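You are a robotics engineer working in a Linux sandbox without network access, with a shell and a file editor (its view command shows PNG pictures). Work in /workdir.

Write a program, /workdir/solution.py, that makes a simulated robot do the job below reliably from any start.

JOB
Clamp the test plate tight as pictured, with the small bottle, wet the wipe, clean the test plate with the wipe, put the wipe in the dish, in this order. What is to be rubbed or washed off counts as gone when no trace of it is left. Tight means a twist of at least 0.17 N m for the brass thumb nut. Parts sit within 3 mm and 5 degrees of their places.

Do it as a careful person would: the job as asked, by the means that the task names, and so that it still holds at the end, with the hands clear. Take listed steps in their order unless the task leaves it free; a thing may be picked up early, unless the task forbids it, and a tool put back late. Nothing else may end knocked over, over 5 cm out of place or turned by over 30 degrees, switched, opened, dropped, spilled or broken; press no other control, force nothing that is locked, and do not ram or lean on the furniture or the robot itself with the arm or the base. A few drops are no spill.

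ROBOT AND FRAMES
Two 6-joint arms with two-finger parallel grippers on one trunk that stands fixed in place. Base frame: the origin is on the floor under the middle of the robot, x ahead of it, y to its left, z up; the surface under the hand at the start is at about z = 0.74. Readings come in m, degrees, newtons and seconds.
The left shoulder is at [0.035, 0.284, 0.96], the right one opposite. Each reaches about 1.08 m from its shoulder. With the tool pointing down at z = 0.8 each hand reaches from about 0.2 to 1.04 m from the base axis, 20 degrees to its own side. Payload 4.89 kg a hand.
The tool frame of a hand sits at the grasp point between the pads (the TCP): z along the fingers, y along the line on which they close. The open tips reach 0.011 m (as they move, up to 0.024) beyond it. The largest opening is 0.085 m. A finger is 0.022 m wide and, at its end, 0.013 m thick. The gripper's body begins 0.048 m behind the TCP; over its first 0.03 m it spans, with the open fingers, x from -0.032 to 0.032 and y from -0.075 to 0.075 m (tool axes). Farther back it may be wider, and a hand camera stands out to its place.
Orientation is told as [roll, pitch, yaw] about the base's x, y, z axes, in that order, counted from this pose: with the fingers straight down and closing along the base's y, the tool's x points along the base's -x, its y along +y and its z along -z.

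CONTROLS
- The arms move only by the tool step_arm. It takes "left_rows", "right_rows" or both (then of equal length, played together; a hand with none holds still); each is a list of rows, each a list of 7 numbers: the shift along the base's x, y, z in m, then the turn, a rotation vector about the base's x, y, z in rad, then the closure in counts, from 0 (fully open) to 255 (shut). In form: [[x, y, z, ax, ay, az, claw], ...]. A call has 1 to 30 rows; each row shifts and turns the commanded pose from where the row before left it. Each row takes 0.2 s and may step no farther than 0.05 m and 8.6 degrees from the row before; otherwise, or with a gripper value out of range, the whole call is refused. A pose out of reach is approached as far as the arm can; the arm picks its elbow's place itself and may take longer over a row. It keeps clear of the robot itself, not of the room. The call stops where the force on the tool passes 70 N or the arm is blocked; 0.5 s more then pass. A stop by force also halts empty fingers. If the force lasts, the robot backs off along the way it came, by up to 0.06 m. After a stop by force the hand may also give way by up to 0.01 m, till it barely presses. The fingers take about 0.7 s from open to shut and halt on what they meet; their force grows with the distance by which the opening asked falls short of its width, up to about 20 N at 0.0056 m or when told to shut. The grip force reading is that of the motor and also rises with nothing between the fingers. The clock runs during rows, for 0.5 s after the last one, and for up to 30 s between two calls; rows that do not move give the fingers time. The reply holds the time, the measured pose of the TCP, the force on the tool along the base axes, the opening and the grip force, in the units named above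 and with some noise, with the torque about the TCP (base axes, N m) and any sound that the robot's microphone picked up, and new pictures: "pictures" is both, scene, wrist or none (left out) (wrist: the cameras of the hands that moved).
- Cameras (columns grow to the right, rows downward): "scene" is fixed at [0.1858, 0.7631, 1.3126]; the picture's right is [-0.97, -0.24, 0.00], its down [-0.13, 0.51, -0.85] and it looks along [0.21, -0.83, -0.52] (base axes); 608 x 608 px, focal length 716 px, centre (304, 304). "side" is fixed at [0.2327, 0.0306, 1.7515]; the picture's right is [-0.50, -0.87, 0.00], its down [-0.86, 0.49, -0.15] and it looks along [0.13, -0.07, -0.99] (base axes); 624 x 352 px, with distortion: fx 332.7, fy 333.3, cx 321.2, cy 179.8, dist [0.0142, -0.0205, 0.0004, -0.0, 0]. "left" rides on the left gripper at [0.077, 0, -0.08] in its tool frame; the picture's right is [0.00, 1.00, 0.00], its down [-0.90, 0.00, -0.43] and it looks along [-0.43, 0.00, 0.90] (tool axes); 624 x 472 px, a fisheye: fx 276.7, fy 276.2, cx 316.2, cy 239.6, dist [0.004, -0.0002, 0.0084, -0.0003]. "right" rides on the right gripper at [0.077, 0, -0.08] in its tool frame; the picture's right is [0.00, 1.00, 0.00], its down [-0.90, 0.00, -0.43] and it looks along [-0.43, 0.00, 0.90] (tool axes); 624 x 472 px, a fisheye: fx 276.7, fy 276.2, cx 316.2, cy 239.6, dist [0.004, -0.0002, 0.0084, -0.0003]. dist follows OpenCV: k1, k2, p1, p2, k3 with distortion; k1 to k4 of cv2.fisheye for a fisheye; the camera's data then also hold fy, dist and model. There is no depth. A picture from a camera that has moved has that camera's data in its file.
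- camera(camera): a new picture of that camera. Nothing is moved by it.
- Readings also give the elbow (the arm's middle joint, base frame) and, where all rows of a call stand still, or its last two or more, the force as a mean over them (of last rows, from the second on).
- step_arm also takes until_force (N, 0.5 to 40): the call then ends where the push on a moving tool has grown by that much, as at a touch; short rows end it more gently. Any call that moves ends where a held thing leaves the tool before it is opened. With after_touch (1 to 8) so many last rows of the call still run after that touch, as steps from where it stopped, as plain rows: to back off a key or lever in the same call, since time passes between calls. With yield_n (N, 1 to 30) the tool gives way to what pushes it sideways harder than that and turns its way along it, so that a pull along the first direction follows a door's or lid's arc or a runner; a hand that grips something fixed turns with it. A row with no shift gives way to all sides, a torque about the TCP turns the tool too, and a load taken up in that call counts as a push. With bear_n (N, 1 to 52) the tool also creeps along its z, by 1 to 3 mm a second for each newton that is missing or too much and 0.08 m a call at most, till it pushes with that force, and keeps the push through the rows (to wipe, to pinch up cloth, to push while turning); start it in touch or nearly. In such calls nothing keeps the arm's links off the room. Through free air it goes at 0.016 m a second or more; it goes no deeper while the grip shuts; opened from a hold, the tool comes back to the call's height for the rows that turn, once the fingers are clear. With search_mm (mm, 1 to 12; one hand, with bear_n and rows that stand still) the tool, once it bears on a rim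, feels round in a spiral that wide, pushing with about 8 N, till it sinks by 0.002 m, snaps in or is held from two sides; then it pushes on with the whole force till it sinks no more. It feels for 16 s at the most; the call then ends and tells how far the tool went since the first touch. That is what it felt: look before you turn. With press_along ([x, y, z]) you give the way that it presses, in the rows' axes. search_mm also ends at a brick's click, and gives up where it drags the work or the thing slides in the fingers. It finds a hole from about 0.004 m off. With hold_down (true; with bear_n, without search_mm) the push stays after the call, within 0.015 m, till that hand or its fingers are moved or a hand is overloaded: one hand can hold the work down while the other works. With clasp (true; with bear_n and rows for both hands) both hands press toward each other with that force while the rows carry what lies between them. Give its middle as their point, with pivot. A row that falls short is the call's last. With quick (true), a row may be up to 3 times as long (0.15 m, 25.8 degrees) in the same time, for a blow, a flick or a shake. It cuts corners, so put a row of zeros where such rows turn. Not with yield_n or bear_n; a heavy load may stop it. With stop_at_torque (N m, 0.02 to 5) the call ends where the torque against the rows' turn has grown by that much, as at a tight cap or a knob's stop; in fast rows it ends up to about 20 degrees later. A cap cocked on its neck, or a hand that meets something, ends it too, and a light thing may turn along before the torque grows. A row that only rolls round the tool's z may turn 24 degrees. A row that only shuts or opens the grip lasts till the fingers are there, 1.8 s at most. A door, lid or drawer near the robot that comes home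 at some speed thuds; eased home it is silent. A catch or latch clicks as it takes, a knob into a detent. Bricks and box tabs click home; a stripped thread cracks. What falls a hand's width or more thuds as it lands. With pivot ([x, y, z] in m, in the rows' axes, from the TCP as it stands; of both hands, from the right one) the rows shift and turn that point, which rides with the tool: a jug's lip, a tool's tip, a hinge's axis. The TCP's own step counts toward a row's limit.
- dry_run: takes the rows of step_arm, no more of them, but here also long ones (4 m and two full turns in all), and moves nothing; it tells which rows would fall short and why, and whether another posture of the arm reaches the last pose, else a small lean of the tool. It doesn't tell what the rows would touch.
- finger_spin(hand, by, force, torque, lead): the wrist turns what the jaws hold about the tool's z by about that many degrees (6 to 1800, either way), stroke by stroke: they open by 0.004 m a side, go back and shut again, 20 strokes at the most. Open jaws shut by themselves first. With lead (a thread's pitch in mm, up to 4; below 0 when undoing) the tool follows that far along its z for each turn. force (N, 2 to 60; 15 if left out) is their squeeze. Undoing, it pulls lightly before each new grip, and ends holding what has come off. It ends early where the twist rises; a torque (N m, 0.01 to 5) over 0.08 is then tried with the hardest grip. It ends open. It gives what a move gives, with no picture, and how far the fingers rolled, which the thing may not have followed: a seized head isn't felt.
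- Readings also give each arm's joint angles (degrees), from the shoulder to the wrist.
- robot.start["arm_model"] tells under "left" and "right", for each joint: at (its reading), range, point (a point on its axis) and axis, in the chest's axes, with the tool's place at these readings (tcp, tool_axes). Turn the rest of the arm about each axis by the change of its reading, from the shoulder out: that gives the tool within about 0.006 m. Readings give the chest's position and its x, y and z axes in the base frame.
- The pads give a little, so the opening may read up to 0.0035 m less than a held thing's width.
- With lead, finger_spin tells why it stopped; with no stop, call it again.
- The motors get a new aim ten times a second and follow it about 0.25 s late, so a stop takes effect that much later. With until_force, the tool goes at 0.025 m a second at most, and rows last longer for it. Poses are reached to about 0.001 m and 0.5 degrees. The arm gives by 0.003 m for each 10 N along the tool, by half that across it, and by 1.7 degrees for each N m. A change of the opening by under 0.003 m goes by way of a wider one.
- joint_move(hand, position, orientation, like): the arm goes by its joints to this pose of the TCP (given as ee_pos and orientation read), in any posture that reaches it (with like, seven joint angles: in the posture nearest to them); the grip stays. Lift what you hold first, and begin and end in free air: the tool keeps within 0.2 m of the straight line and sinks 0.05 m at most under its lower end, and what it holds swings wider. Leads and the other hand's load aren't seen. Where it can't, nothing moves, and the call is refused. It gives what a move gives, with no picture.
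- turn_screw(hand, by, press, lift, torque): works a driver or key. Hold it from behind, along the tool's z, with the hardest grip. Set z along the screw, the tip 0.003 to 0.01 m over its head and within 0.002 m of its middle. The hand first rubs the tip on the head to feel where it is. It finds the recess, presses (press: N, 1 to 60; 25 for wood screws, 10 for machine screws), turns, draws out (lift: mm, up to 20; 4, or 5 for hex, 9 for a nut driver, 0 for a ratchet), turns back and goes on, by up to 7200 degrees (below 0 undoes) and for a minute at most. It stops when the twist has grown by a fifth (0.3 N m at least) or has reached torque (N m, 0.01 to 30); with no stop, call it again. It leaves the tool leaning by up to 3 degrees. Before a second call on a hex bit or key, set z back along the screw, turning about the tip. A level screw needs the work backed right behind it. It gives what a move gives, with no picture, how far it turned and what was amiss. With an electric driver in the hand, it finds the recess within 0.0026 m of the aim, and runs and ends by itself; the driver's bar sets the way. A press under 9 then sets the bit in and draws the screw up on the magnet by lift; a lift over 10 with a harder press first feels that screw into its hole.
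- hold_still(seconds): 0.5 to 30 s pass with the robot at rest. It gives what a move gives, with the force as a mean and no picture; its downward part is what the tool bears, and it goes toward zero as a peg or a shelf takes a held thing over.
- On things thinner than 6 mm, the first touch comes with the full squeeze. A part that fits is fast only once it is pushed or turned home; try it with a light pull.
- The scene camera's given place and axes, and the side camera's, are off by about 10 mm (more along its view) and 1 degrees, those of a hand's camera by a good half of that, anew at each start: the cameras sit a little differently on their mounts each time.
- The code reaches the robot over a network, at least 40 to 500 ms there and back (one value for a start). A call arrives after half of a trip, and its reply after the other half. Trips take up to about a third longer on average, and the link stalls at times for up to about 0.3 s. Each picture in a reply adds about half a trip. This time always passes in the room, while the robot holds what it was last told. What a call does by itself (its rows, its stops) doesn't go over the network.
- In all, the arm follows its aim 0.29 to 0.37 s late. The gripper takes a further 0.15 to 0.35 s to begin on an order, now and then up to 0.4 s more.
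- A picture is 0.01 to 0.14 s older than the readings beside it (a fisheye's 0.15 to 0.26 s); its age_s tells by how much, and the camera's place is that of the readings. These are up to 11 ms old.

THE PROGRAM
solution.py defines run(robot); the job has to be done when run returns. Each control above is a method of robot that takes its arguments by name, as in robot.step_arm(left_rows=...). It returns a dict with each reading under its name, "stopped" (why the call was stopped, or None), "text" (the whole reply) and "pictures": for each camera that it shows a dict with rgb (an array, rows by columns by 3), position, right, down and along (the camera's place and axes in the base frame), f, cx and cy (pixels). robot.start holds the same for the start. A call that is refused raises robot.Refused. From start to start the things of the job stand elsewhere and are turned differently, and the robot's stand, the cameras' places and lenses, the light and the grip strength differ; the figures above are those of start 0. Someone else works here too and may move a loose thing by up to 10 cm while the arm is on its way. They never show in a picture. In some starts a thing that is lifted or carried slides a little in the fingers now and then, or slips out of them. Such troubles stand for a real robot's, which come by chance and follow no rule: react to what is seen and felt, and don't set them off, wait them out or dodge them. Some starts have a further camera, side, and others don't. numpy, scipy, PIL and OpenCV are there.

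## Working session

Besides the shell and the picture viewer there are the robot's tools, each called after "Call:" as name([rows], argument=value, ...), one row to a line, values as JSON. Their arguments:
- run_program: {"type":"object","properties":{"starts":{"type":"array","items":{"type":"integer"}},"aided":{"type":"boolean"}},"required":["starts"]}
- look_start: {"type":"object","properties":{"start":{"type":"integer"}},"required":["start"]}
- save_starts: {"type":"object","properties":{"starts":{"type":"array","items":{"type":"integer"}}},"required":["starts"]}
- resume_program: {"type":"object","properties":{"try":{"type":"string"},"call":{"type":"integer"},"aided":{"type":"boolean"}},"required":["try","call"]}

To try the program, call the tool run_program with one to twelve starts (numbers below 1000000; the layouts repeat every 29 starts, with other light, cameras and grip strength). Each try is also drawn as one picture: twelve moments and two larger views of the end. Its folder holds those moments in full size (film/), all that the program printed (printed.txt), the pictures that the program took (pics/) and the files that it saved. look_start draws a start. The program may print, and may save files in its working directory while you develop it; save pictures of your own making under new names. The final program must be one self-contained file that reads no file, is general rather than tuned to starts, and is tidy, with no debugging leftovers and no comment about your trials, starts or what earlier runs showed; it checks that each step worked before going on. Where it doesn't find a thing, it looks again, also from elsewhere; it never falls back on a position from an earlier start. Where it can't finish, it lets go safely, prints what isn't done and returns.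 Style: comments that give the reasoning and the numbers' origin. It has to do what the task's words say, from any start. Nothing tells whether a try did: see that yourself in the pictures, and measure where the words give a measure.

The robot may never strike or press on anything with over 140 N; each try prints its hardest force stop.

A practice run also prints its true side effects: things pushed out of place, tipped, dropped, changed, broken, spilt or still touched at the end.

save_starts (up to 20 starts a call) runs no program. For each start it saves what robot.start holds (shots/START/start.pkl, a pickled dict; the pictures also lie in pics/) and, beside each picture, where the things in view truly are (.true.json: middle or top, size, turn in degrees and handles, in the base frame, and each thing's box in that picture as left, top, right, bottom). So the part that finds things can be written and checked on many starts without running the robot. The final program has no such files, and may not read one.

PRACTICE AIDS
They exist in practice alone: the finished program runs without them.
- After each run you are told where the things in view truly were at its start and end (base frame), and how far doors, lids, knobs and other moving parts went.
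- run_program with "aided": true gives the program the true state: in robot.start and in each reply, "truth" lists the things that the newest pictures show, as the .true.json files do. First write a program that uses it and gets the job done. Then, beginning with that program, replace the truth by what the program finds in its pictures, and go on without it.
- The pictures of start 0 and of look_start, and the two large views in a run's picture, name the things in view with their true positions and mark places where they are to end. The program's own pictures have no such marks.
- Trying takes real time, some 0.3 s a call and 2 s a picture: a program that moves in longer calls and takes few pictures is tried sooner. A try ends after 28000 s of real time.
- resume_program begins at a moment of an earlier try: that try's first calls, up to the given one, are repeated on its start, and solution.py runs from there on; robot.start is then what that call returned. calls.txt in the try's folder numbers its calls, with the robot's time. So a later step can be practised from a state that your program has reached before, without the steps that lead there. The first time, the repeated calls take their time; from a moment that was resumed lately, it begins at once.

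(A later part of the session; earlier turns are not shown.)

Call:
run_program(starts=[500,501,502,503,504,505,506,507,508,509,510,511])

```text
start 500: the program ran to its end; ended at 1142 s after 316 calls; force stops 0; side effects: none; picture: runs/065_start500/film.png
truly, at the start (base frame, m): test plate middle [0.449, 0.211, 0.749], turned -90.0 degrees; head clamp bar middle [0.558, 0.27, 0.746], turned -92.0 degrees; tail clamp bar middle [0.652, 0.139, 0.747], turned -93.0 degrees; brass thumb nut middle [0.512, -0.315, 0.747], turned 61.0 degrees; brass thumb nut middle [0.571, 0.069, 0.747], turned -158.0 degrees; small bottle middle [0.481, -0.232, 0.813], turned 159.0 degrees; wipe middle [0.402, -0.26, 0.743]; waste top [0.658, -0.19, 0.744], turned -171.0 degrees; small bottle flip lid middle [0.47, -0.26, 0.902], turned to 130.0 degrees (shut 0.0, open 140.0); small bottle cap middle [0.481, -0.232, 0.88], turned 159.0 degrees; dish middle [0.658, -0.19, 0.751], turned -171.0 degrees; scrap tray middle [0.502, 0.455, 0.757], turned -90.0 degrees; keeper cap middle [0.502, 0.59, 0.874], turned -90.0 degrees; leaflet middle [0.818, 0.116, 0.873], turned -86.0 degrees
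truly, at the end (base frame, m): test plate middle [0.453, -0.05, 0.765], turned -90.0 degrees; head clamp bar middle [0.507, -0.05, 0.763], turned -90.0 degrees; tail clamp bar middle [0.389, -0.05, 0.764], turned -90.0 degrees; brass thumb nut middle [0.506, -0.11, 0.777], turned -159.0 degrees; brass thumb nut middle [0.506, 0.01, 0.777], turned -3.0 degrees; small bottle middle [0.509, -0.234, 0.813], turned 158.0 degrees; wipe middle [0.662, -0.19, 0.747]; waste top [0.659, -0.19, 0.744], turned -171.0 degrees; keeper cap middle [0.502, 0.59, 0.874], turned -90.0 degrees; gum pipe middle [0.502, 0.695, 0.853], turned -90.0 degrees; steel roller middle [0.502, 0.695, 0.819], turned -90.0 degrees; keeper cap middle [0.502, 0.8, 0.874], turned -90.0 degrees; small bottle flip lid middle [0.497, -0.262, 0.902], turned to 130.2 degrees (shut 0.0, open 140.0); new blue roller middle [0.502, 0.695, 0.786], turned -90.0 degrees; scrap tray middle [0.502, 0.455, 0.757], turned -90.0 degrees; small bottle cap middle [0.509, -0.234, 0.88], turned 158.0 degrees
truly, parts that move: small bottle flip lid turns from 0 (shut) to 140 (open) degrees: 130 at the start, 130 to 130.2 on the way, 130.2 at the end
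Done.

start 501: the program ran to its end; ended at 906 s after 252 calls; force stops 0; side effects: none; picture: runs/065_start501/film.png
truly, at the start (base frame, m): test plate middle [0.362, 0.123, 0.749], turned -93.0 degrees; head clamp bar middle [0.496, 0.166, 0.746], turned -81.0 degrees; tail clamp bar middle [0.551, 0.107, 0.747], turned -92.0 degrees; brass thumb nut middle [0.582, -0.079, 0.747], turned -151.0 degrees; brass thumb nut middle [0.603, 0.028, 0.747], turned 152.0 degrees; small bottle middle [0.438, -0.395, 0.813], turned 94.0 degrees; wipe middle [0.352, -0.36, 0.743]; waste top [0.602, -0.222, 0.744], turned -88.0 degrees; small bottle cap middle [0.438, -0.395, 0.88], turned 94.0 degrees; small bottle flip lid middle [0.407, -0.397, 0.902], turned to 130.0 degrees (shut 0.0, open 140.0); dish middle [0.602, -0.222, 0.751], turned -88.0 degrees; leaflet middle [0.786, -0.054, 0.873], turned -93.0 degrees; scrap tray middle [0.452, 0.355, 0.757], turned -90.0 degrees; keeper cap middle [0.452, 0.49, 0.874], turned -90.0 degrees
truly, at the end (base frame, m): test plate middle [0.403, -0.15, 0.765], turned -90.0 degrees; head clamp bar middle [0.455, -0.15, 0.763], turned -90.0 degrees; tail clamp bar middle [0.339, -0.15, 0.764], turned -90.0 degrees; brass thumb nut middle [0.456, -0.09, 0.777], turned -11.0 degrees; brass thumb nut middle [0.456, -0.21, 0.777], turned -66.0 degrees; small bottle middle [0.454, -0.396, 0.813], turned 94.0 degrees; wipe middle [0.602, -0.224, 0.747]; waste top [0.602, -0.222, 0.744], turned -88.0 degrees; keeper cap middle [0.452, 0.49, 0.874], turned -90.0 degrees; small bottle flip lid middle [0.423, -0.398, 0.902], turned to 130.0 degrees (shut 0.0, open 140.0); gum pipe middle [0.452,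 0.595, 0.853], turned -90.0 degrees; small bottle cap middle [0.454, -0.396, 0.88], turned 94.0 degrees; keeper cap middle [0.452, 0.7, 0.874], turned -90.0 degrees; steel roller middle [0.452, 0.595, 0.819], turned -90.0 degrees; new blue roller middle [0.452, 0.595, 0.786], turned -90.0 degrees
truly, parts that move: small bottle flip lid turns from 0 (shut) to 140 (open) degrees: 130 at the start, 130 to 130 on the way, 130 at the end
Done.

start 502: the program ran to its end; ended at 1092 s after 296 calls; force stops 0; side effects: none; picture: runs/065_start502/film.png
truly, at the start (base frame, m): test plate middle [0.366, 0.224, 0.749], turned -95.0 degrees; head clamp bar middle [0.487, 0.262, 0.746], turned 91.0 degrees; tail clamp bar middle [0.544, 0.19, 0.747], turned -95.0 degrees; brass thumb nut middle [0.59, 0.033, 0.747], turned 20.0 degrees; brass thumb nut middle [0.607, 0.089, 0.747], turned 54.0 degrees; small bottle middle [0.466, -0.289, 0.813], turned 72.0 degrees; wipe middle [0.352, -0.26, 0.743]; waste top [0.566, -0.125, 0.744], turned -87.0 degrees; small bottle flip lid middle [0.437, -0.279, 0.902], turned to 130.0 degrees (shut 0.0, open 140.0); small bottle cap middle [0.466, -0.289, 0.88], turned 72.0 degrees; dish middle [0.566, -0.125, 0.751], turned -87.0 degrees; keeper cap middle [0.452, 0.59, 0.874], turned -90.0 degrees; scrap tray middle [0.452, 0.455, 0.757], turned -90.0 degrees; leaflet middle [0.769, 0.052, 0.873], turned -96.0 degrees
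truly, at the end (base frame, m): test plate middle [0.403, -0.05, 0.765], turned -90.0 degrees; head clamp bar middle [0.456, -0.05, 0.763], turned -90.0 degrees; tail clamp bar middle [0.339, -0.05, 0.764], turned -90.0 degrees; brass thumb nut middle [0.456, 0.01, 0.777], turned 175.0 degrees; brass thumb nut middle [0.456, -0.11, 0.777], turned -158.0 degrees; small bottle middle [0.464, -0.289, 0.813], turned 72.0 degrees; wipe middle [0.567, -0.121, 0.746]; waste top [0.566, -0.125, 0.744], turned -87.0 degrees; keeper cap middle [0.452, 0.59, 0.874], turned -90.0 degrees; gum pipe middle [0.452, 0.695, 0.853], turned -90.0 degrees; steel roller middle [0.452, 0.695, 0.819], turned -90.0 degrees; small bottle flip lid middle [0.435, -0.279, 0.902], turned to 130.2 degrees (shut 0.0, open 140.0); small bottle cap middle [0.464, -0.289, 0.88], turned 72.0 degrees; new blue roller middle [0.452, 0.695, 0.786], turned -90.0 degrees; scrap tray middle [0.452, 0.455, 0.757], turned -90.0 degrees
truly, parts that move: small bottle flip lid turns from 0 (shut) to 140 (open) degrees: 130 at the start, 130 to 130.2 on the way, 130.2 at the end
Trouble: the silver bar is not where it was
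Done.

start 503: the program ran to its end; ended at 939 s after 270 calls; force stops 0; side effects: none; picture: runs/065_start503/film.png
truly, at the start (base frame, m): test plate middle [0.423, 0.111, 0.749], turned -84.0 degrees; head clamp bar middle [0.545, 0.156, 0.746], turned -95.0 degrees; tail clamp bar middle [0.692, 0.07, 0.747], turned -91.0 degrees; brass thumb nut middle [0.506, -0.34, 0.747], turned 93.0 degrees; brass thumb nut middle [0.617, -0.045, 0.747], turned 151.0 degrees; small bottle middle [0.571, -0.402, 0.813], turned 132.0 degrees; wipe middle [0.402, -0.36, 0.743]; waste top [0.639, -0.237, 0.744], turned -96.0 degrees; small bottle cap middle [0.571, -0.402, 0.88], turned 132.0 degrees; small bottle flip lid middle [0.548, -0.423, 0.902], turned to 130.0 degrees (shut 0.0, open 140.0); dish middle [0.639, -0.237, 0.751], turned -96.0 degrees; leaflet middle [0.838, -0.194, 0.873], turned -94.0 degrees; scrap tray middle [0.502, 0.355, 0.757], turned -90.0 degrees; keeper cap middle [0.502, 0.49, 0.874], turned -90.0 degrees
truly, at the end (base frame, m): test plate middle [0.453, -0.15, 0.765], turned -90.0 degrees; head clamp bar middle [0.506, -0.151, 0.763], turned -90.0 degrees; tail clamp bar middle [0.389, -0.15, 0.764], turned -90.0 degrees; brass thumb nut middle [0.506, -0.21, 0.777], turned -125.0 degrees; brass thumb nut middle [0.506, -0.09, 0.777], turned -65.0 degrees; small bottle middle [0.573, -0.402, 0.813], turned 132.0 degrees; wipe middle [0.633, -0.225, 0.747]; waste top [0.639, -0.237, 0.744], turned -96.0 degrees; keeper cap middle [0.502, 0.49, 0.874], turned -90.0 degrees; gum pipe middle [0.502, 0.595, 0.853], turned -90.0 degrees; small bottle flip lid middle [0.55, -0.423, 0.902], turned to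 130.1 degrees (shut 0.0, open 140.0); steel roller middle [0.502, 0.595, 0.819], turned -90.0 degrees; small bottle cap middle [0.573, -0.402, 0.88], turned 132.0 degrees; new blue roller middle [0.502, 0.595, 0.786], turned -90.0 degrees
truly, parts that move: small bottle flip lid turns from 0 (shut) to 140 (open) degrees: 130 at the start, 130 to 130.1 on the way, 130.1 at the end
Done.

start 504: the program ran to its end; ended at 1909 s after 535 calls; force stops 0; side effects: none; picture: runs/065_start504/film.png
truly, at the start (base frame, m): test plate middle [0.316, 0.091, 0.749], turned 70.0 degrees; head clamp bar middle [0.458, 0.222, 0.746], turned -86.0 degrees; tail clamp bar middle [0.507, 0.195, 0.747], turned -90.0 degrees; brass thumb nut middle [0.59, 0.119, 0.747], turned 34.0 degrees; brass thumb nut middle [0.495, -0.004, 0.747], turned -127.0 degrees; small bottle middle [0.431, -0.259, 0.813], turned 55.0 degrees; wipe middle [0.302, -0.26, 0.743]; waste top [0.547, -0.161, 0.744], turned -91.0 degrees; small bottle flip lid middle [0.406, -0.241, 0.902], turned to 130.0 degrees (shut 0.0, open 140.0); small bottle cap middle [0.431, -0.259, 0.88], turned 55.0 degrees; dish middle [0.547, -0.161, 0.751], turned -91.0 degrees; leaflet middle [0.753, -0.034, 0.873], turned -84.0 degrees; keeper cap middle [0.402, 0.59, 0.874], turned -90.0 degrees; scrap tray middle [0.402, 0.455, 0.757], turned -90.0 degrees
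truly, at the end (base frame, m): test plate middle [0.352, -0.05, 0.765], turned -90.0 degrees; head clamp bar middle [0.405, -0.051, 0.763], turned -90.0 degrees; tail clamp bar middle [0.289, -0.05, 0.764], turned 90.0 degrees; brass thumb nut middle [0.406, -0.11, 0.777], turned 145.0 degrees; brass thumb nut middle [0.406, 0.01, 0.777], turned -140.0 degrees; small bottle middle [0.431, -0.259, 0.813], turned 58.0 degrees; wipe middle [0.542, -0.162, 0.747]; waste top [0.547, -0.161, 0.744], turned -91.0 degrees; keeper cap middle [0.402, 0.59, 0.874], turned -90.0 degrees; gum pipe middle [0.402, 0.695, 0.853], turned -90.0 degrees; steel roller middle [0.402, 0.695, 0.819], turned -90.0 degrees; keeper cap middle [0.402, 0.8, 0.874], turned -90.0 degrees; new blue roller middle [0.402, 0.695, 0.786], turned -90.0 degrees; small bottle flip lid middle [0.405, -0.242, 0.902], turned to 130.2 degrees (shut 0.0, open 140.0); small bottle cap middle [0.431, -0.259, 0.88], turned 58.0 degrees; scrap tray middle [0.402, 0.455, 0.757], turned -90.0 degrees
truly, parts that move: small bottle flip lid turns from 0 (shut) to 140 (open) degrees: 130 at the start, 130 to 130.2 on the way, 130.2 at the end
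Done.

start 505: the program ran to its end; ended at 1012 s after 286 calls; force stops 0; side effects: none; picture: runs/065_start505/film.png
truly, at the start (base frame, m): test plate middle [0.349, 0.263, 0.749], turned -87.0 degrees; head clamp bar middle [0.656, 0.158, 0.746], turned -91.0 degrees; tail clamp bar middle [0.56, 0.231, 0.747], turned -99.0 degrees; brass thumb nut middle [0.496, 0.184, 0.747], turned -141.0 degrees; brass thumb nut middle [0.485, -0.162, 0.747], turned -143.0 degrees; small bottle middle [0.485, -0.238, 0.813], turned 87.0 degrees; wipe middle [0.352, -0.21, 0.743]; waste top [0.588, -0.127, 0.744], turned -87.0 degrees; small bottle flip lid middle [0.454, -0.236, 0.902], turned to 130.0 degrees (shut 0.0, open 140.0); small bottle cap middle [0.485, -0.238, 0.88], turned 87.0 degrees; dish middle [0.588, -0.127, 0.751], turned -87.0 degrees; leaflet middle [0.801, 0.055, 0.873], turned -87.0 degrees; scrap tray middle [0.452, 0.505, 0.757], turned -90.0 degrees; keeper cap middle [0.452, 0.64, 0.874], turned -90.0 degrees
truly, at the end (base frame, m): test plate middle [0.403, -0.001, 0.765], turned -90.0 degrees; head clamp bar middle [0.456, -0.001, 0.763], turned -90.0 degrees; tail clamp bar middle [0.339, 0.0, 0.764], turned -90.0 degrees; brass thumb nut middle [0.456, 0.06, 0.777], turned 20.0 degrees; brass thumb nut middle [0.456, -0.06, 0.777], turned -91.0 degrees; small bottle middle [0.502, -0.239, 0.813], turned 88.0 degrees; wipe middle [0.588, -0.126, 0.747]; waste top [0.588, -0.127, 0.744], turned -87.0 degrees; keeper cap middle [0.452, 0.64, 0.874], turned -90.0 degrees; gum pipe middle [0.452, 0.745, 0.853], turned -90.0 degrees; steel roller middle [0.452, 0.745, 0.819], turned -90.0 degrees; small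 bottle flip lid middle [0.471, -0.238, 0.902], turned to 130.1 degrees (shut 0.0, open 140.0); scrap tray middle [0.452, 0.505, 0.757], turned -90.0 degrees; new blue roller middle [0.452, 0.745, 0.786], turned -90.0 degrees; small bottle cap middle [0.502, -0.239, 0.88], turned 88.0 degrees
truly, parts that move: small bottle flip lid turns from 0 (shut) to 140 (open) degrees: 130 at the start, 130 to 130.1 on the way, 130.1 at the end
Done.

start 506: the program ran to its end; ended at 1000 s after 274 calls; force stops 0; side effects: none; picture: runs/065_start506/film.png
truly, at the start (base frame, m): test plate middle [0.437, 0.221, 0.749], turned -91.0 degrees; head clamp bar middle [0.555, 0.261, 0.746], turned -97.0 degrees; tail clamp bar middle [0.644, 0.185, 0.747], turned -72.0 degrees; brass thumb nut middle [0.641, 0.039, 0.747], turned 179.0 degrees; brass thumb nut middle [0.584, -0.053, 0.747], turned -96.0 degrees; small bottle middle [0.586, -0.286, 0.813], turned -124.0 degrees; wipe middle [0.402, -0.26, 0.743]; waste top [0.626, -0.164, 0.744], turned -96.0 degrees; small bottle flip lid middle [0.612, -0.303, 0.902], turned to 130.0 degrees (shut 0.0, open 140.0); small bottle cap middle [0.586, -0.286, 0.88], turned -124.0 degrees; keeper cap middle [0.502, 0.59, 0.874], turned -90.0 degrees; scrap tray middle [0.502, 0.455, 0.757], turned -90.0 degrees; dish middle [0.626, -0.164, 0.751], turned -96.0 degrees; leaflet middle [0.84, 0.085, 0.873], turned -87.0 degrees; gum pipe middle [0.502, 0.695, 0.853], turned -90.0 degrees; steel roller middle [0.502, 0.695, 0.819], turned -90.0 degrees
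truly, at the end (base frame, m): test plate middle [0.453, -0.05, 0.765], turned -90.0 degrees; head clamp bar middle [0.506, -0.05, 0.763], turned -90.0 degrees; tail clamp bar middle [0.389, -0.05, 0.764], turned -90.0 degrees; brass thumb nut middle [0.506, -0.11, 0.777], turned -41.0 degrees; brass thumb nut middle [0.506, 0.01, 0.777], turned 46.0 degrees; small bottle middle [0.584, -0.285, 0.813], turned -125.0 degrees; wipe middle [0.626, -0.164, 0.747]; waste top [0.626, -0.164, 0.744], turned -96.0 degrees; keeper cap middle [0.502, 0.59, 0.874], turned -90.0 degrees; gum pipe middle [0.502, 0.695, 0.853], turned -90.0 degrees; steel roller middle [0.502, 0.695, 0.819], turned -90.0 degrees; keeper cap middle [0.502, 0.8, 0.874], turned -90.0 degrees; new blue roller middle [0.502, 0.695, 0.786], turned -90.0 degrees; small bottle flip lid middle [0.609, -0.303, 0.902], turned to 130.1 degrees (shut 0.0, open 140.0); small bottle cap middle [0.584, -0.285, 0.88], turned -125.0 degrees; scrap tray middle [0.502, 0.455, 0.757], turned -90.0 degrees
truly, parts that move: small bottle flip lid turns from 0 (shut) to 140 (open) degrees: 130 at the start, 130 to 130.1 on the way, 130.1 at the end
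Done.

start 507: the program ran to its end; ended at 983 s after 266 calls; force stops 0; side effects: none; picture: runs/065_start507/film.png
truly, at the start (base frame, m): test plate middle [0.744, 0.244, 0.749], turned -138.0 degrees; head clamp bar middle [0.858, 0.16, 0.746], turned -128.0 degrees; tail clamp bar middle [0.833, 0.054, 0.747], turned -134.0 degrees; brass thumb nut middle [0.793, -0.097, 0.747], turned 56.0 degrees; brass thumb nut middle [0.703, -0.088, 0.747], turned 37.0 degrees; small bottle middle [0.591, -0.315, 0.813], turned 123.0 degrees; wipe middle [0.383, -0.115, 0.743]; waste top [0.647, -0.205, 0.744], turned -126.0 degrees; small bottle cap middle [0.591, -0.315, 0.88], turned 123.0 degrees; small bottle flip lid middle [0.565, -0.332, 0.902], turned to 130.0 degrees (shut 0.0, open 140.0); dish middle [0.647, -0.205, 0.751], turned -126.0 degrees; leaflet middle [0.929, -0.201, 0.873], turned -130.0 degrees; scrap tray middle [0.96, 0.32, 0.757], turned -135.0 degrees
truly, at the end (base frame, m): test plate middle [0.567, -0.002, 0.765], turned -135.0 degrees; head clamp bar middle [0.605, -0.04, 0.763], turned -135.0 degrees; tail clamp bar middle [0.523, 0.043, 0.764], turned -135.0 degrees; brass thumb nut middle [0.563, -0.082, 0.777], turned -117.0 degrees; brass thumb nut middle [0.648, 0.003, 0.777], turned 13.0 degrees; small bottle middle [0.577, -0.308, 0.813], turned 123.0 degrees; wipe middle [0.64, -0.193, 0.747]; waste top [0.647, -0.205, 0.744], turned -126.0 degrees; small bottle flip lid middle [0.552, -0.325, 0.902], turned to 130.1 degrees (shut 0.0, open 140.0); small bottle cap middle [0.577, -0.308, 0.88], turned 123.0 degrees
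truly, parts that move: small bottle flip lid turns from 0 (shut) to 140 (open) degrees: 130 at the start, 130 to 130.1 on the way, 130.1 at the end
Done.

start 508: the program ran to its end; ended at 1219 s after 293 calls; force stops 0; side effects: none; picture: runs/065_start508/film.png
truly, at the start (base frame, m): test plate middle [0.38, 0.114, 0.749], turned -65.0 degrees; head clamp bar middle [0.605, 0.032, 0.746], turned 95.0 degrees; tail clamp bar middle [0.541, 0.179, 0.747], turned -100.0 degrees; brass thumb nut middle [0.537, -0.039, 0.747], turned 148.0 degrees; brass thumb nut middle [0.553, -0.109, 0.747], turned -23.0 degrees; small bottle middle [0.466, -0.297, 0.813], turned -136.0 degrees; wipe middle [0.352, -0.31, 0.743]; waste top [0.587, -0.21, 0.744], turned -90.0 degrees; small bottle flip lid middle [0.487, -0.319, 0.902], turned to 130.0 degrees (shut 0.0, open 140.0); small bottle cap middle [0.466, -0.297, 0.88], turned -136.0 degrees; dish middle [0.587, -0.21, 0.751], turned -90.0 degrees; leaflet middle [0.792, -0.032, 0.873], turned -82.0 degrees; scrap tray middle [0.452, 0.405, 0.757], turned -90.0 degrees; keeper cap middle [0.452, 0.54, 0.874], turned -90.0 degrees
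truly, at the end (base frame, m): test plate middle [0.402, -0.1, 0.765], turned -90.0 degrees; head clamp bar middle [0.457, -0.101, 0.763], turned 90.0 degrees; tail clamp bar middle [0.339, -0.1, 0.764], turned -90.0 degrees; brass thumb nut middle [0.456, -0.04, 0.777], turned -69.0 degrees; brass thumb nut middle [0.456, -0.16, 0.777], turned 57.0 degrees; small bottle middle [0.465, -0.296, 0.813], turned -137.0 degrees; wipe middle [0.588, -0.21, 0.747]; waste top [0.587, -0.21, 0.744], turned -90.0 degrees; keeper cap middle [0.452, 0.54, 0.874], turned -90.0 degrees; gum pipe middle [0.452, 0.645, 0.853], turned -90.0 degrees; keeper cap middle [0.452, 0.75, 0.874], turned -90.0 degrees; steel roller middle [0.452, 0.645, 0.819], turned -90.0 degrees; small bottle flip lid middle [0.486, -0.318, 0.902], turned to 130.1 degrees (shut 0.0, open 140.0); small bottle cap middle [0.465, -0.296, 0.88], turned -137.0 degrees; new blue roller middle [0.452, 0.645, 0.786], turned -90.0 degrees; scrap tray middle [0.452, 0.405, 0.757], turned -90.0 degrees
truly, parts that move: small bottle flip lid turns from 0 (shut) to 140 (open) degrees: 130 at the start, 130 to 130.1 on the way, 130.1 at the end
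Done.

start 509: the program ran to its end; ended at 987 s after 281 calls; force stops 0; side effects: none; picture: runs/065_start509/film.png
truly, at the start (base frame, m): test plate middle [0.732, 0.214, 0.749], turned 138.0 degrees; head clamp bar middle [0.827, 0.116, 0.746], turned -133.0 degrees; tail clamp bar middle [0.873, 0.088, 0.747], turned -129.0 degrees; brass thumb nut middle [0.488, -0.17, 0.747], turned -143.0 degrees; brass thumb nut middle [0.74, -0.054, 0.747], turned 134.0 degrees; small bottle middle [0.447, -0.218, 0.813], turned 163.0 degrees; wipe middle [0.383, -0.115, 0.743]; waste top [0.634, -0.213, 0.744], turned -148.0 degrees; small bottle flip lid middle [0.439, -0.248, 0.902], turned to 130.0 degrees (shut 0.0, open 140.0); small bottle cap middle [0.447, -0.218, 0.88], turned 163.0 degrees; dish middle [0.634, -0.213, 0.751], turned -148.0 degrees; leaflet middle [0.836, -0.304, 0.873], turned -129.0 degrees; scrap tray middle [0.96, 0.32, 0.757], turned -135.0 degrees; keeper cap middle [1.055, 0.416, 0.874], turned -135.0 degrees
truly, at the end (base frame, m): test plate middle [0.568, -0.002, 0.765], turned -135.0 degrees; head clamp bar middle [0.605, -0.04, 0.763], turned -135.0 degrees; tail clamp bar middle [0.523, 0.043, 0.764], turned -135.0 degrees; brass thumb nut middle [0.563, -0.082, 0.777], turned 22.0 degrees; brass thumb nut middle [0.648, 0.003, 0.777], turned 120.0 degrees; small bottle middle [0.448, -0.219, 0.813], turned 162.0 degrees; wipe middle [0.636, -0.214, 0.747]; waste top [0.634, -0.213, 0.744], turned -148.0 degrees; small bottle flip lid middle [0.439, -0.249, 0.902], turned to 130.1 degrees (shut 0.0, open 140.0); small bottle cap middle [0.448, -0.219, 0.88], turned 162.0 degrees
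truly, parts that move: small bottle flip lid turns from 0 (shut) to 140 (open) degrees: 130 at the start, 130 to 130.1 on the way, 130.1 at the end; light switch rocker turns from -7 (shut) to 7 (open) degrees: 7 at the start, 7 to 7 on the way, 7 at the end
Done.

start 510: the program ran to its end; ended at 1157 s after 310 calls; force stops 1, the hardest at 70 N; side effects: none; picture: runs/065_start510/film.png
truly, at the start (base frame, m): test plate middle [0.31, 0.203, 0.749], turned 4.0 degrees; head clamp bar middle [0.475, 0.261, 0.746], turned -81.0 degrees; tail clamp bar middle [0.526, 0.307, 0.747], turned -90.0 degrees; brass thumb nut middle [0.386, -0.164, 0.747], turned 104.0 degrees; brass thumb nut middle [0.573, 0.187, 0.747], turned 105.0 degrees; small bottle middle [0.533, -0.222, 0.813], turned 52.0 degrees; wipe middle [0.302, -0.21, 0.743]; waste top [0.531, -0.083, 0.744], turned -88.0 degrees; small bottle flip lid middle [0.508, -0.203, 0.902], turned to 130.0 degrees (shut 0.0, open 140.0); small bottle cap middle [0.533, -0.222, 0.88], turned 52.0 degrees; dish middle [0.531, -0.083, 0.751], turned -88.0 degrees; leaflet middle [0.734, 0.064, 0.873], turned -94.0 degrees; keeper cap middle [0.402, 0.64, 0.874], turned -90.0 degrees; scrap tray middle [0.402, 0.505, 0.757], turned -90.0 degrees; leaflet middle [0.691, 0.745, 0.873], turned -90.0 degrees; gum pipe middle [0.402, 0.745, 0.853], turned -90.0 degrees
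truly, at the end (base frame, m): test plate middle [0.353, 0.0, 0.765], turned -90.0 degrees; head clamp bar middle [0.406, 0.0, 0.763], turned -90.0 degrees; tail clamp bar middle [0.289, 0.0, 0.764], turned 90.0 degrees; brass thumb nut middle [0.406, -0.06, 0.777], turned 136.0 degrees; brass thumb nut middle [0.406, 0.06, 0.777], turned 80.0 degrees; small bottle middle [0.534, -0.221, 0.813], turned 63.0 degrees; wipe middle [0.532, -0.083, 0.746]; waste top [0.531, -0.083, 0.744], turned -88.0 degrees; keeper cap middle [0.402, 0.64, 0.874], turned -90.0 degrees; gum pipe middle [0.402, 0.745, 0.853], turned -90.0 degrees; steel roller middle [0.402, 0.745, 0.819], turned -90.0 degrees; scrap tray middle [0.402, 0.505, 0.757], turned -90.0 degrees; new blue roller middle [0.402, 0.745, 0.786], turned -90.0 degrees; small bottle flip lid middle [0.507, -0.207, 0.902], turned to 130.1 degrees (shut 0.0, open 140.0)
truly, parts that move: small bottle flip lid turns from 0 (shut) to 140 (open) degrees: 130 at the start, 130 to 130.1 on the way, 130.1 at the end; light switch rocker turns from -7 (shut) to 7 (open) degrees: 7 at the start, 7 to 7 on the way, 7 at the end
Trouble: stopped in row 14 (left hand): the force on the tool passed its limit at 70 N (the readings are from after the stop); the commanded pose is now the measured one
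Trouble: the plate is not where it was
Trouble: stopped in row 20 (right hand): the held thing left the tool; the commanded pose is now the measured one
Done.

start 511: the program ran to its end; ended at 1015 s after 294 calls; force stops 0; side effects: none; picture: runs/065_start511/film.png
truly, at the start (base frame, m): test plate middle [0.444, 0.204, 0.749], turned -90.0 degrees; head clamp bar middle [0.558, 0.23, 0.746], turned 97.0 degrees; tail clamp bar middle [0.614, 0.221, 0.747], turned -90.0 degrees; brass thumb nut middle [0.666, 0.132, 0.747], turned 135.0 degrees; brass thumb nut middle [0.596, 0.068, 0.747], turned 101.0 degrees; small bottle middle [0.612, -0.235, 0.813], turned -122.0 degrees; wipe middle [0.402, -0.26, 0.743]; waste top [0.639, -0.107, 0.744], turned -85.0 degrees; small bottle flip lid middle [0.638, -0.251, 0.902], turned to 130.0 degrees (shut 0.0, open 140.0); small bottle cap middle [0.612, -0.235, 0.88], turned -122.0 degrees; dish middle [0.639, -0.107, 0.751], turned -85.0 degrees; keeper cap middle [0.502, 0.59, 0.874], turned -90.0 degrees; leaflet middle [0.838, 0.048, 0.873], turned -97.0 degrees; scrap tray middle [0.502, 0.455, 0.757], turned -90.0 degrees
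truly, at the end (base frame, m): test plate middle [0.453, -0.05, 0.765], turned -90.0 degrees; head clamp bar middle [0.506, -0.051, 0.763], turned 90.0 degrees; tail clamp bar middle [0.389, -0.05, 0.764], turned -90.0 degrees; brass thumb nut middle [0.506, -0.11, 0.777], turned -82.0 degrees; brass thumb nut middle [0.506, 0.01, 0.777], turned -128.0 degrees; small bottle middle [0.609, -0.235, 0.813], turned -122.0 degrees; wipe middle [0.626, -0.105, 0.747]; waste top [0.639, -0.107, 0.744], turned -85.0 degrees; keeper cap middle [0.502, 0.59, 0.874], turned -90.0 degrees; gum pipe middle [0.502, 0.695, 0.853], turned -90.0 degrees; steel roller middle [0.502, 0.695, 0.819], turned -90.0 degrees; new blue roller middle [0.502, 0.695, 0.786], turned -90.0 degrees; scrap tray middle [0.502, 0.455, 0.757], turned -90.0 degrees
truly, parts that move: small bottle flip lid turns from 0 (shut) to 140 (open) degrees: 130 at the start, 130 to 130.1 on the way, 130.1 at the end
Trouble: stopped in row 5 (left hand): the held thing left the tool; the commanded pose is now the measured one
Done.
```

```bash
cd /workdir; md5sum solution.py; ls runs | grep '^065'; cat dev/t30.py; ls runs/065_start510* ; cat runs/065_start510*/printed.txt
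```

```text
d483b719da86afbdf4e99e6a2d6d761d  solution.py
065_start500
065_start501
065_start502
065_start503
065_start504
065_start505
065_start506
065_start507
065_start508
065_start509
065_start510
065_start511
import sys,glob,json,pickle,re
from PIL import Image
exec(''.join(open(f'/workdir/src/{f}.py').read() for f in 'abc'))
class H: pass
out=[]
for d in sorted(glob.glob(f'/workdir/runs/{sys.argv[1]}_*')):
    log=open(d+'/dbg.txt').read(); m=re.findall(r'p(\d+) \d+s\] DBG smear',log)
    if not m: continue
    P=[p for p in sorted(glob.glob(d+'/pics/*.png')) if '/000_' not in p]; p=P[int(m[-1])-1]
    side='left' if 'left' in p else 'right'; j=json.load(open(p[:-4]+'.json')); j['rgb']=np.array(Image.open(p).convert('RGB'))
    h=H(); f=[f for f in pickle.load(open(d+'/fits.pkl','rb')) if f['side']==side][-1]; h.mount,h.bias=f['mount'],f['bias']
    b=[float(x) for x in re.findall(r'calibrate '+side+r' q=\S+ base \[([^\]]*)\]',log)[-1].split()]
    v=View(j,h,None,.085); u,w=np.mgrid[-.075:.1:.0004,-.05:.05:.0004]
    rgb=v.sample(v.project(place(frame(*b[:4])@frame(0,0,.0166,-90),np.stack([u,w,0*u],-1))))
    im=np.clip((rgb-np.percentile(rgb,20,axis=(0,1)))/(np.percentile(rgb,99,axis=(0,1))-np.percentile(rgb,20,axis=(0,1))+1)*255,0,255)
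    bl=cv2.GaussianBlur(rgb[...,2],(0,0),1.5); bl=np.clip(128+600*np.log(bl/np.median(bl)),0,255)
    t=np.ascontiguousarray(np.vstack([rgb.transpose(1,0,2),np.dstack([bl.T]*3)]).astype(np.uint8)); cv2.putText(t,d[-3:],(3,20),0,.7,(255,0,0),2); out.append(t)
while len(out)%4: out.append(0*out[0])
Image.fromarray(np.vstack([np.hstack(out[i:i+4]) for i in range(0,len(out),4)])).save('/workdir/pics/m.png')
calls.txt
film
film.png
pics
printed.txt
solution.py
Trouble: stopped in row 14 (left hand): the force on the tool passed its limit at 70 N (the readings are from after the stop); the commanded pose is now the measured one
Trouble: the plate is not where it was
Trouble: stopped in row 20 (right hand): the held thing left the tool; the commanded pose is now the measured one
Done.
```

View /workdir/runs/065_start510/film.png

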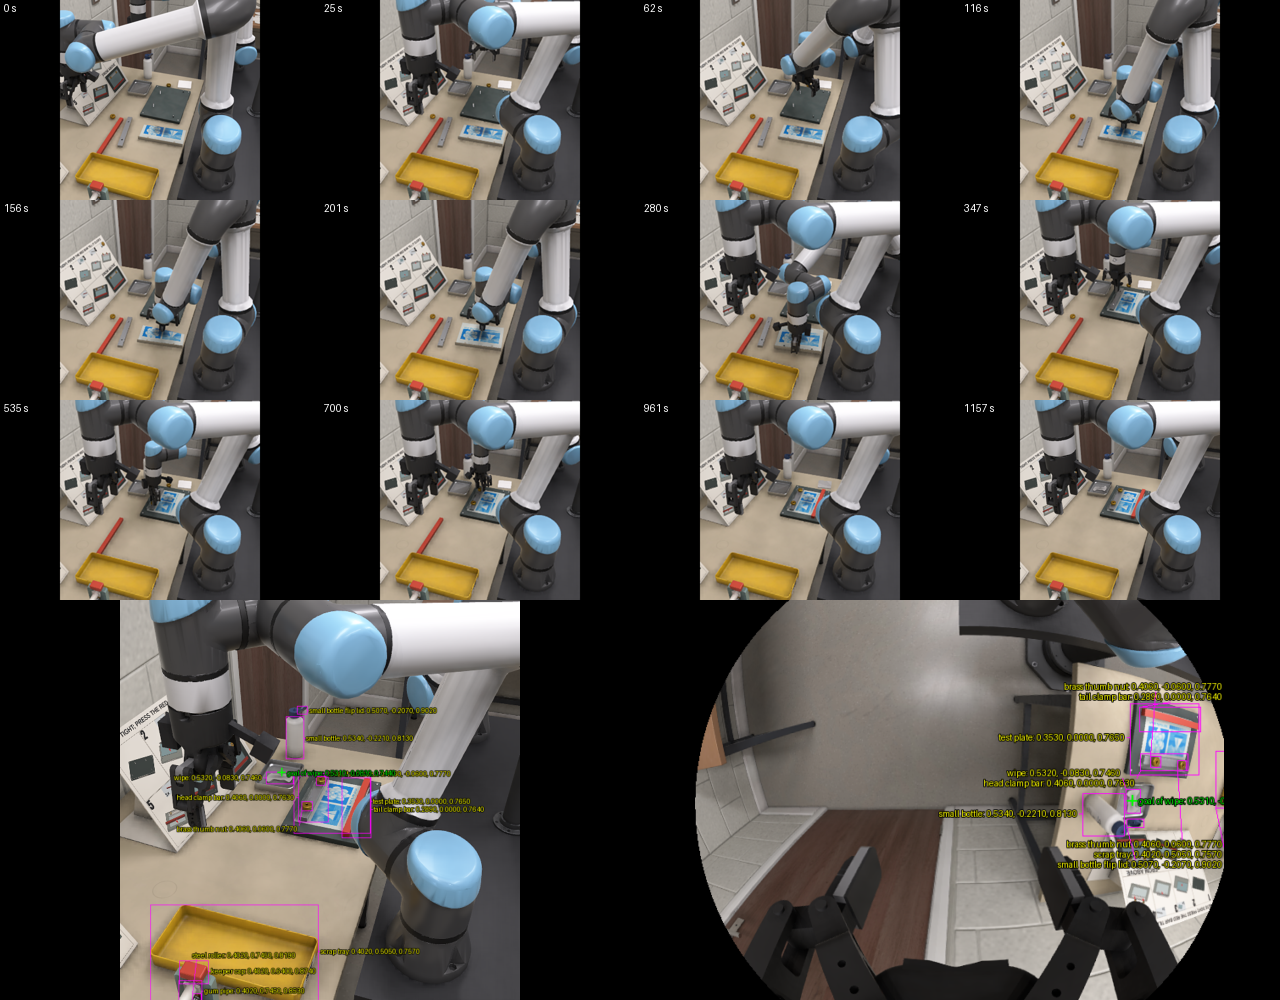

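```bash
cd /workdir; ls runs/065_start510/film; ls runs/065_start510/pics | wc -l; cut -c1-200 runs/065_start510/calls.txt | head -150
```

```text
00_0s.png
01_25s.png
02_62s.png
03_116s.png
04_156s.png
05_201s.png
06_280s.png
07_347s.png
08_535s.png
09_700s.png
10_961s.png
11_1157s.png
164
1 2.5 s step_arm
2 5.3 s step_arm
3 10.5 s step_arm
4 10.7 s dry_run
5 12.4 s step_arm
6 12.7 s dry_run
7 14.5 s step_arm
8 14.8 s dry_run
9 17.9 s step_arm
10 18.4 s dry_run
11 21.6 s step_arm
12 21.9 s dry_run
13 25.2 s step_arm
14 27.3 s dry_run
15 29.5 s step_arm
16 29.9 s dry_run
17 34.7 s step_arm
18 35.1 s dry_run
19 38.1 s step_arm
20 43.3 s step_arm
21 43.4 s dry_run
22 46.4 s step_arm
23 46.7 s dry_run
24 48.5 s step_arm
25 48.8 s dry_run
26 52.0 s step_arm
27 52.2 s dry_run
28 55.4 s step_arm
29 55.6 s dry_run
30 59.0 s step_arm
31 59.9 s dry_run
32 62.1 s step_arm
33 62.4 s dry_run
34 67.2 s step_arm
35 67.7 s dry_run
36 71.9 s step_arm
37 102.0 s dry_run
38 106.9 s step_arm
39 109.0 s step_arm
40 115.8 s step_arm
41 122.5 s step_arm
42 129.3 s step_arm
43 136.0 s step_arm
44 142.8 s step_arm
45 149.5 s step_arm
46 156.3 s step_arm
47 159.5 s step_arm
48 161.1 s step_arm
49 163.8 s dry_run
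50 165.2 s step_arm
51 167.4 s step_arm
52 174.1 s step_arm
53 180.9 s step_arm
54 187.6 s step_arm
55 194.4 s step_arm
56 201.1 s step_arm
57 207.8 s step_arm
58 214.6 s step_arm
59 221.3 s step_arm
60 228.1 s step_arm
61 234.8 s step_arm
62 241.6 s step_arm
63 243.1 s step_arm
64 243.5 s dry_run
65 245.3 s step_arm
66 250.4 s step_arm
67 264.6 s step_arm
68 264.7 s dry_run
69 271.3 s step_arm
70 273.0 s step_arm
71 274.2 s step_arm
72 276.7 s step_arm
73 278.1 s step_arm
74 279.6 s step_arm
75 281.3 s step_arm
76 286.7 s step_arm
77 288.1 s step_arm
78 293.9 s step_arm
79 295.3 s step_arm
80 296.8 s step_arm
81 297.7 s dry_run
82 299.3 s step_arm
83 304.5 s step_arm
84 306.0 s dry_run
85 310.2 s step_arm
86 311.9 s step_arm
87 313.0 s step_arm
88 315.6 s step_arm
89 316.9 s step_arm
90 318.5 s step_arm
91 320.2 s step_arm
92 324.4 s step_arm
93 325.8 s step_arm
94 326.9 s step_arm
95 328.1 s step_arm
96 329.2 s step_arm
97 333.1 s step_arm
98 334.7 s step_arm
99 336.2 s step_arm
100 336.4 s dry_run
101 337.5 s step_arm
102 342.6 s step_arm
103 344.3 s step_arm
104 345.2 s step_arm
105 346.1 s step_arm
106 347.3 s dry_run
107 348.9 s step_arm
108 351.6 s step_arm
109 354.2 s dry_run
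110 358.6 s step_arm
111 360.4 s step_arm
112 361.4 s step_arm
113 363.9 s step_arm
114 365.3 s step_arm
115 366.8 s step_arm
116 368.6 s step_arm
117 372.4 s step_arm
118 373.8 s step_arm
119 374.9 s step_arm
120 376.9 s step_arm
121 421.2 s finger_spin
122 427.5 s step_arm
123 429.0 s step_arm
124 497.0 s finger_spin
125 503.4 s step_arm
126 504.8 s step_arm
127 534.6 s finger_spin
128 539.8 s step_arm
129 541.3 s step_arm
130 542.3 s step_arm
131 544.6 s dry_run
132 551.4 s step_arm
133 554.7 s step_arm
134 556.4 s step_arm
135 557.5 s step_arm
136 560.1 s step_arm
137 561.4 s step_arm
138 563.0 s step_arm
139 564.7 s step_arm
140 571.9 s step_arm
141 576.3 s step_arm
142 577.7 s step_arm
143 579.3 s step_arm
144 580.4 s dry_run
145 581.6 s step_arm
146 585.0 s step_arm
147 585.6 s dry_run
148 589.1 s step_arm
149 590.7 s dry_run
150 595.1 s step_arm
```

```bash
cd /workdir; grep -v 'dry_run$' runs/065_start510/calls.txt | grep -vE 's step_arm$' | cut -c1-200; echo; grep -vE 's (step_arm|dry_run)$' runs/065_start511/calls.txt | cut -c1-200; ls runs/065_start510/pics | tr '\n' ' '; grep -n "^def \|^class \|^    def " solution.py
```

```text
121 421.2 s finger_spin
124 497.0 s finger_spin
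127 534.6 s finger_spin
171 699.6 s finger_spin
174 775.2 s finger_spin
177 821.2 s finger_spin

115 333.5 s finger_spin
118 409.8 s finger_spin
121 456.0 s finger_spin
142 552.0 s finger_spin
145 623.5 s finger_spin
148 669.7 s finger_spin
000_left.json 000_left.png 000_right.json 000_right.png 000_scene.json 000_scene.png 000_side.json 000_side.png 001_right.json 001_right.png 002_left.json 002_left.png 007_right.json 007_right.png 009_right.json 009_right.png 011_right.json 011_right.png 014_right.json 014_right.png 016_right.json 016_right.png 019_right.json 019_right.png 021_right.json 021_right.png 024_right.json 024_right.png 028_left.json 028_left.png 030_left.json 030_left.png 033_left.json 033_left.png 035_left.json 035_left.png 038_left.json 038_left.png 040_left.json 040_left.png 043_left.json 043_left.png 046_left.json 046_left.png 090_left.json 090_left.png 094_right.json 094_right.png 095_right.json 095_right.png 101_right.json 101_right.png 102_right.json 102_right.png 110_right.json 110_right.png 112_right.json 112_right.png 113_right.json 113_right.png 119_right.json 119_right.png 120_right.json 120_right.png 138_right.json 138_right.png 140_right.json 140_right.png 141_right.json 141_right.png 147_right.json 147_right.png 148_right.json 148_right.png 154_right.json 154_right.png 158_right.json 158_right.png 162_right.json 162_right.png 167_right.json 167_right.png 168_right.json 168_right.png 174_right.json 174_right.png 176_right.json 176_right.png 181_right.json 181_right.png 183_right.json 183_right.png 185_right.json 185_right.png 188_right.json 188_right.png 190_right.json 190_right.png 194_right.json 194_right.png 195_right.json 195_right.png 200_right.json 200_right.png 202_right.json 202_right.png 210_right.json 210_right.png 214_right.json 214_right.png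 218_right.json 218_right.png 222_right.json 222_right.png 223_right.json 223_right.png 228_right.json 228_right.png 230_right.json 230_right.png 244_right.json 244_right.png 246_right.json 246_right.png 248_right.json 248_right.png 250_right.json 250_right.png 252_right.json 252_right.png 263_right.json 263_right.png 273_right.json 273_right.png 276_right.json 276_right.png 280_left.json 280_left.png 282_left.json 282_left.png 283_left.json 283_left.png 284_left.json 284_left.png 307_left.json 307_left.png 316_left.json 316_left.png 318_left.json 318_left.png 328_left.json 328_left.png 330_left.json 330_left.png 332_left.json 332_left.png 333_left.json 333_left.png 346_left.json 346_left.png 354_left.json 354_left.png 355_left.json 355_left.png 22:class Trouble(Exception):
28:def frame(x=0.0, y=0.0, z=0.0, yaw=0.0, pitch=0.0, roll=0.0):
34:def twist(v):
42:def step_between(A, B):
47:def stepped(A, step):
54:def place(F, points):
58:def local(F, points):
62:def yaw_of(F):
67:def pose_of(F):
71:def raised(pose, by):
75:def at_height(pose, z):
79:def subdivide(poses, shift, turn):
88:def wrap(angle, period=360.0):
92:def apart(A, B):
96:def ramp(x, low, high):
102:def claw_for(opening):
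107:def tip_depth(opening):
112:def gripper_balls(opening):
132:def carried(F, balls):
136:def gap(balls, blocks):
142:def swept(poses, balls):
149:class View:
152:    def __init__(self, picture, hand, hand_frame, opening):
164:    def camera(self):
169:    def project(self, points, camera=None):
176:    def free_pixels(self, margin=0.003):
190:    def sample(self, pixels, image=None):
196:    def colours(self, points):
201:    def balance(self, base):
226:def edge_points(xy, normal, z, colour, wall=0.0, fillet=0.0):
235:def rectangle(x0, x1, y0, y1, z, colour, spacing=0.004, **more):
247:def circle(x, y, radius, z, colour, count=32, **more):
253:def outline(edges, F, view, blockers):
269:def hidden(points, eye, blockers):
283:def find_edges(view, F, point, normal, colour, reach):
311:def fit(edges, F, views, spread, reach=0.006, blockers=()):
322:    def misses(x, found):
352:def best_fit(fits):
358:class Thing:
368:    def __init__(self, name, size, tone, edges, period, blocks=None, level=None, from_above=None, fallen=()):
378:    def assume(self, posture, F):
382:    def lose(self, near):
387:    def blocks(self, F=None):
391:    def template(self, u, v):
399:    def settle(self, F, views, blockers, reach=0.007):
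405:class Bottle(Thing):
408:    def settle(self, F, views, blockers, reach=0.007):
415:    def turn_to_lid(F, views):
424:class Plate(Thing):
427:    def template(self, u, v):
436:def chroma(rgb, weights):
443:def grey_tone(rgb):
447:def silver_tone(rgb):
452:def print_tone(rgb):
456:def red_tone(rgb):
460:def brass_tone(rgb):
464:def navy_tone(rgb):
468:def dark_tone(rgb):
481:def make_base():
491:def make_plate():
504:def make_head_bar():
513:def make_tail_bar():
515:    def bar(width, height, *sockets, fallen=()):
523:def make_nut():
525:    def flat(top, fallen=()):
542:def make_bottle():
550:def make_wipe():
555:def make_dish():
565:def top_view(tone, views, points, blockers):
579:def likely_places(thing, views, area, blockers, cell, doubtful=None):
595:    def correlate(image, kernel):
617:def cloth_patches(rgb, ground, seen):
629:def search(thing, views, area, blockers, cell=0.003, doubtful=None):
642:class Arm:
645:    def __init__(self, start, side):
658:    def forward(self, joints):
669:    def solve(self, pose, joints):
682:    def excess(self, joints):
686:    def allows(self, joints, blocks, excess=0.0):
694:    def strain(self, pose):
699:    def posture(self, pose, blocks):
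709:    def follow(self, poses, joints, blocks):
719:class Hand:
722:    def __init__(self, robot, side):
730:    def note(self, reply):
741:    def forget_aim(self):
747:    def pose(self):
750:    def view(self):
753:    def from_here(self, poses):
758:    def steps(self, poses, shift, turn):
762:    def reaches(self, poses):
774:    def play(self, steps, claws=None, look=False, **options):
798:    def move(self, *poses, claw=None, pace=0.045, look=False):
808:    def lift(self, by, **options):
811:    def lower(self, depth, force=2.5, pace=0.001):
816:    def set_claw(self, claw, look=False):
819:    def close(self, claws):
824:    def gather(self, waist):
839:    def open(self, opening=None):
843:    def take(self, thing):
851:    def backed(self, by):
855:    def balls(self, opening=None):
866:class Room:
872:    def __init__(self, robot):
882:    def on_base(self, *pose):
887:    def furniture(self, *wanted):
897:    def blocks(self, *left_out):
901:    def tall_blocks(self, *left_out):
906:    def blockers(self, thing, level=0.0):
921:    def route(self, hand, start, goal, joints, balls, floor, left_out=()):
941:    def travel(self, goal, claw=None, **options):
954:    def use(self, hand):
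962:    def park(self):
967:    def choose(self, options, left_out=()):
1002:    def whole_way(self, hand, legs, left_out):
1015:    def room_at(self, leg, balls, blocks):
1021:    def look(self, *poses, **options):
1026:    def last_view(self):
1031:    def look_down(self, F, height, hands=None):
1048:    def find_base(self):
1068:    def survey(self, hand):
1085:    def calibrate(self, views, reach):
1101:    def nut_at(self, F, other_than=None):
1105:    def find(self, thing, views, near=None, least=0.0):
1128:    def nut_fits(self, nut, views, near):
1152:    def long_fits(self, thing, views, near):
1170:    def examine(self, part, near):
1181:    def find_again(self, thing, views, near=None):
1191:    def locate(self, *things):
1211:    def check(self, thing, view, leeway=0.008, least=0.55):
1232:    def look_at(self, thing, height, hands=None):
1239:    def get_acquainted(self):
1265:def grip_pose(thing, grip):
1272:def leaning(grip, pitch):
1278:def cramped(room):
1283:class Handling(Room):
1286:    def __init__(self, robot):
1290:    def plan(self, thing, grips, endings):
1325:    def approach(self, thing, grip, opening):
1331:    def grasp(self, thing, grip):
1348:    def pick(self, thing, grip, opening):
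1353:    def measure_hold(self):
1366:    def pose_for(self, F, anchor=(0, 0, 0)):
1372:    def line_up(self, pose):
1384:    def thread(self, target, anchor, entry, depth, enough):
1411:    def let_go(self, F, opening=None):
1418:    def set_down(self, F, opening=None):
1424:    def recover(self):
1439:    def press(self, F, force):
1459:def bar_grips(bar):
1465:class Righting(Handling):
1468:    def set_right(self, part):
1476:    def roll_bar(self, bar):
1487:    def turn_nut(self, nut):
1536:class Pouring(Handling):
1539:    def __init__(self, robot):
1543:    def bottle_spots(self, keep_clear, farthest=1.0):
1559:    def pours(self):
1574:    def squeeze(self, force):
1580:    def grasp_bottle(self, half):
1597:    def take_bottle(self, spots, pours=((0, None),)):
1635:    def see_cap(self):
1647:    def put_bottle(self, F):
1655:    def shift_bottle(self, needed):
1662:    def return_bottle(self):
1667:    def wipe_colours(self, view):
1679:    def squirt(self):
1700:    def wipe_shade(self, hands=None):
1705:    def wet_wipe(self):
1720:class Job(Pouring, Righting):
1723:    def __init__(self, robot):
1729:    def wedge(self):
1741:    def free_plate(self):
1775:    def mount(self, thing, grips, seats, anchor, entry, depth, enough, opening=None):
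1793:    def confirm(self, thing, seat):
1799:    def mount_plate(self):
1807:    def press_home(self, bar, seat, force):
1814:    def mount_head_bar(self):
1822:    def mount_tail_bar(self):
1838:    def keep_tail_bar(self):
1846:    def spins(self, stud, height):
1851:    def start_nut(self, nut, y):
1864:    def see_nut(self, nut, stud, view):
1869:    def over_nut(self, nut, stud, yaw):
1881:    def fasten(self, y):
1921:    def post_lookouts(self):
1931:    def see_wipe(self):
1955:    def wipe_grips(self):
1973:    def take_wipe(self, goal, aligned=False):
2009:    def drop_wipe(self, goal, onto=None):
2025:    def between_bars(self):
2029:    def smear(self):
2050:    def slide_wipe(self, ground, start, strokes, force):
2070:    def nudge_wipe(self, hollow):
2079:    def rub(self):
2086:    def lay_wipe(self):
2097:    def clean_plate(self):
2113:    def in_dish(self):
2118:    def stow_wipe(self):
2129:    def persist(self, step, attempts=10):
2143:def run(robot):
```

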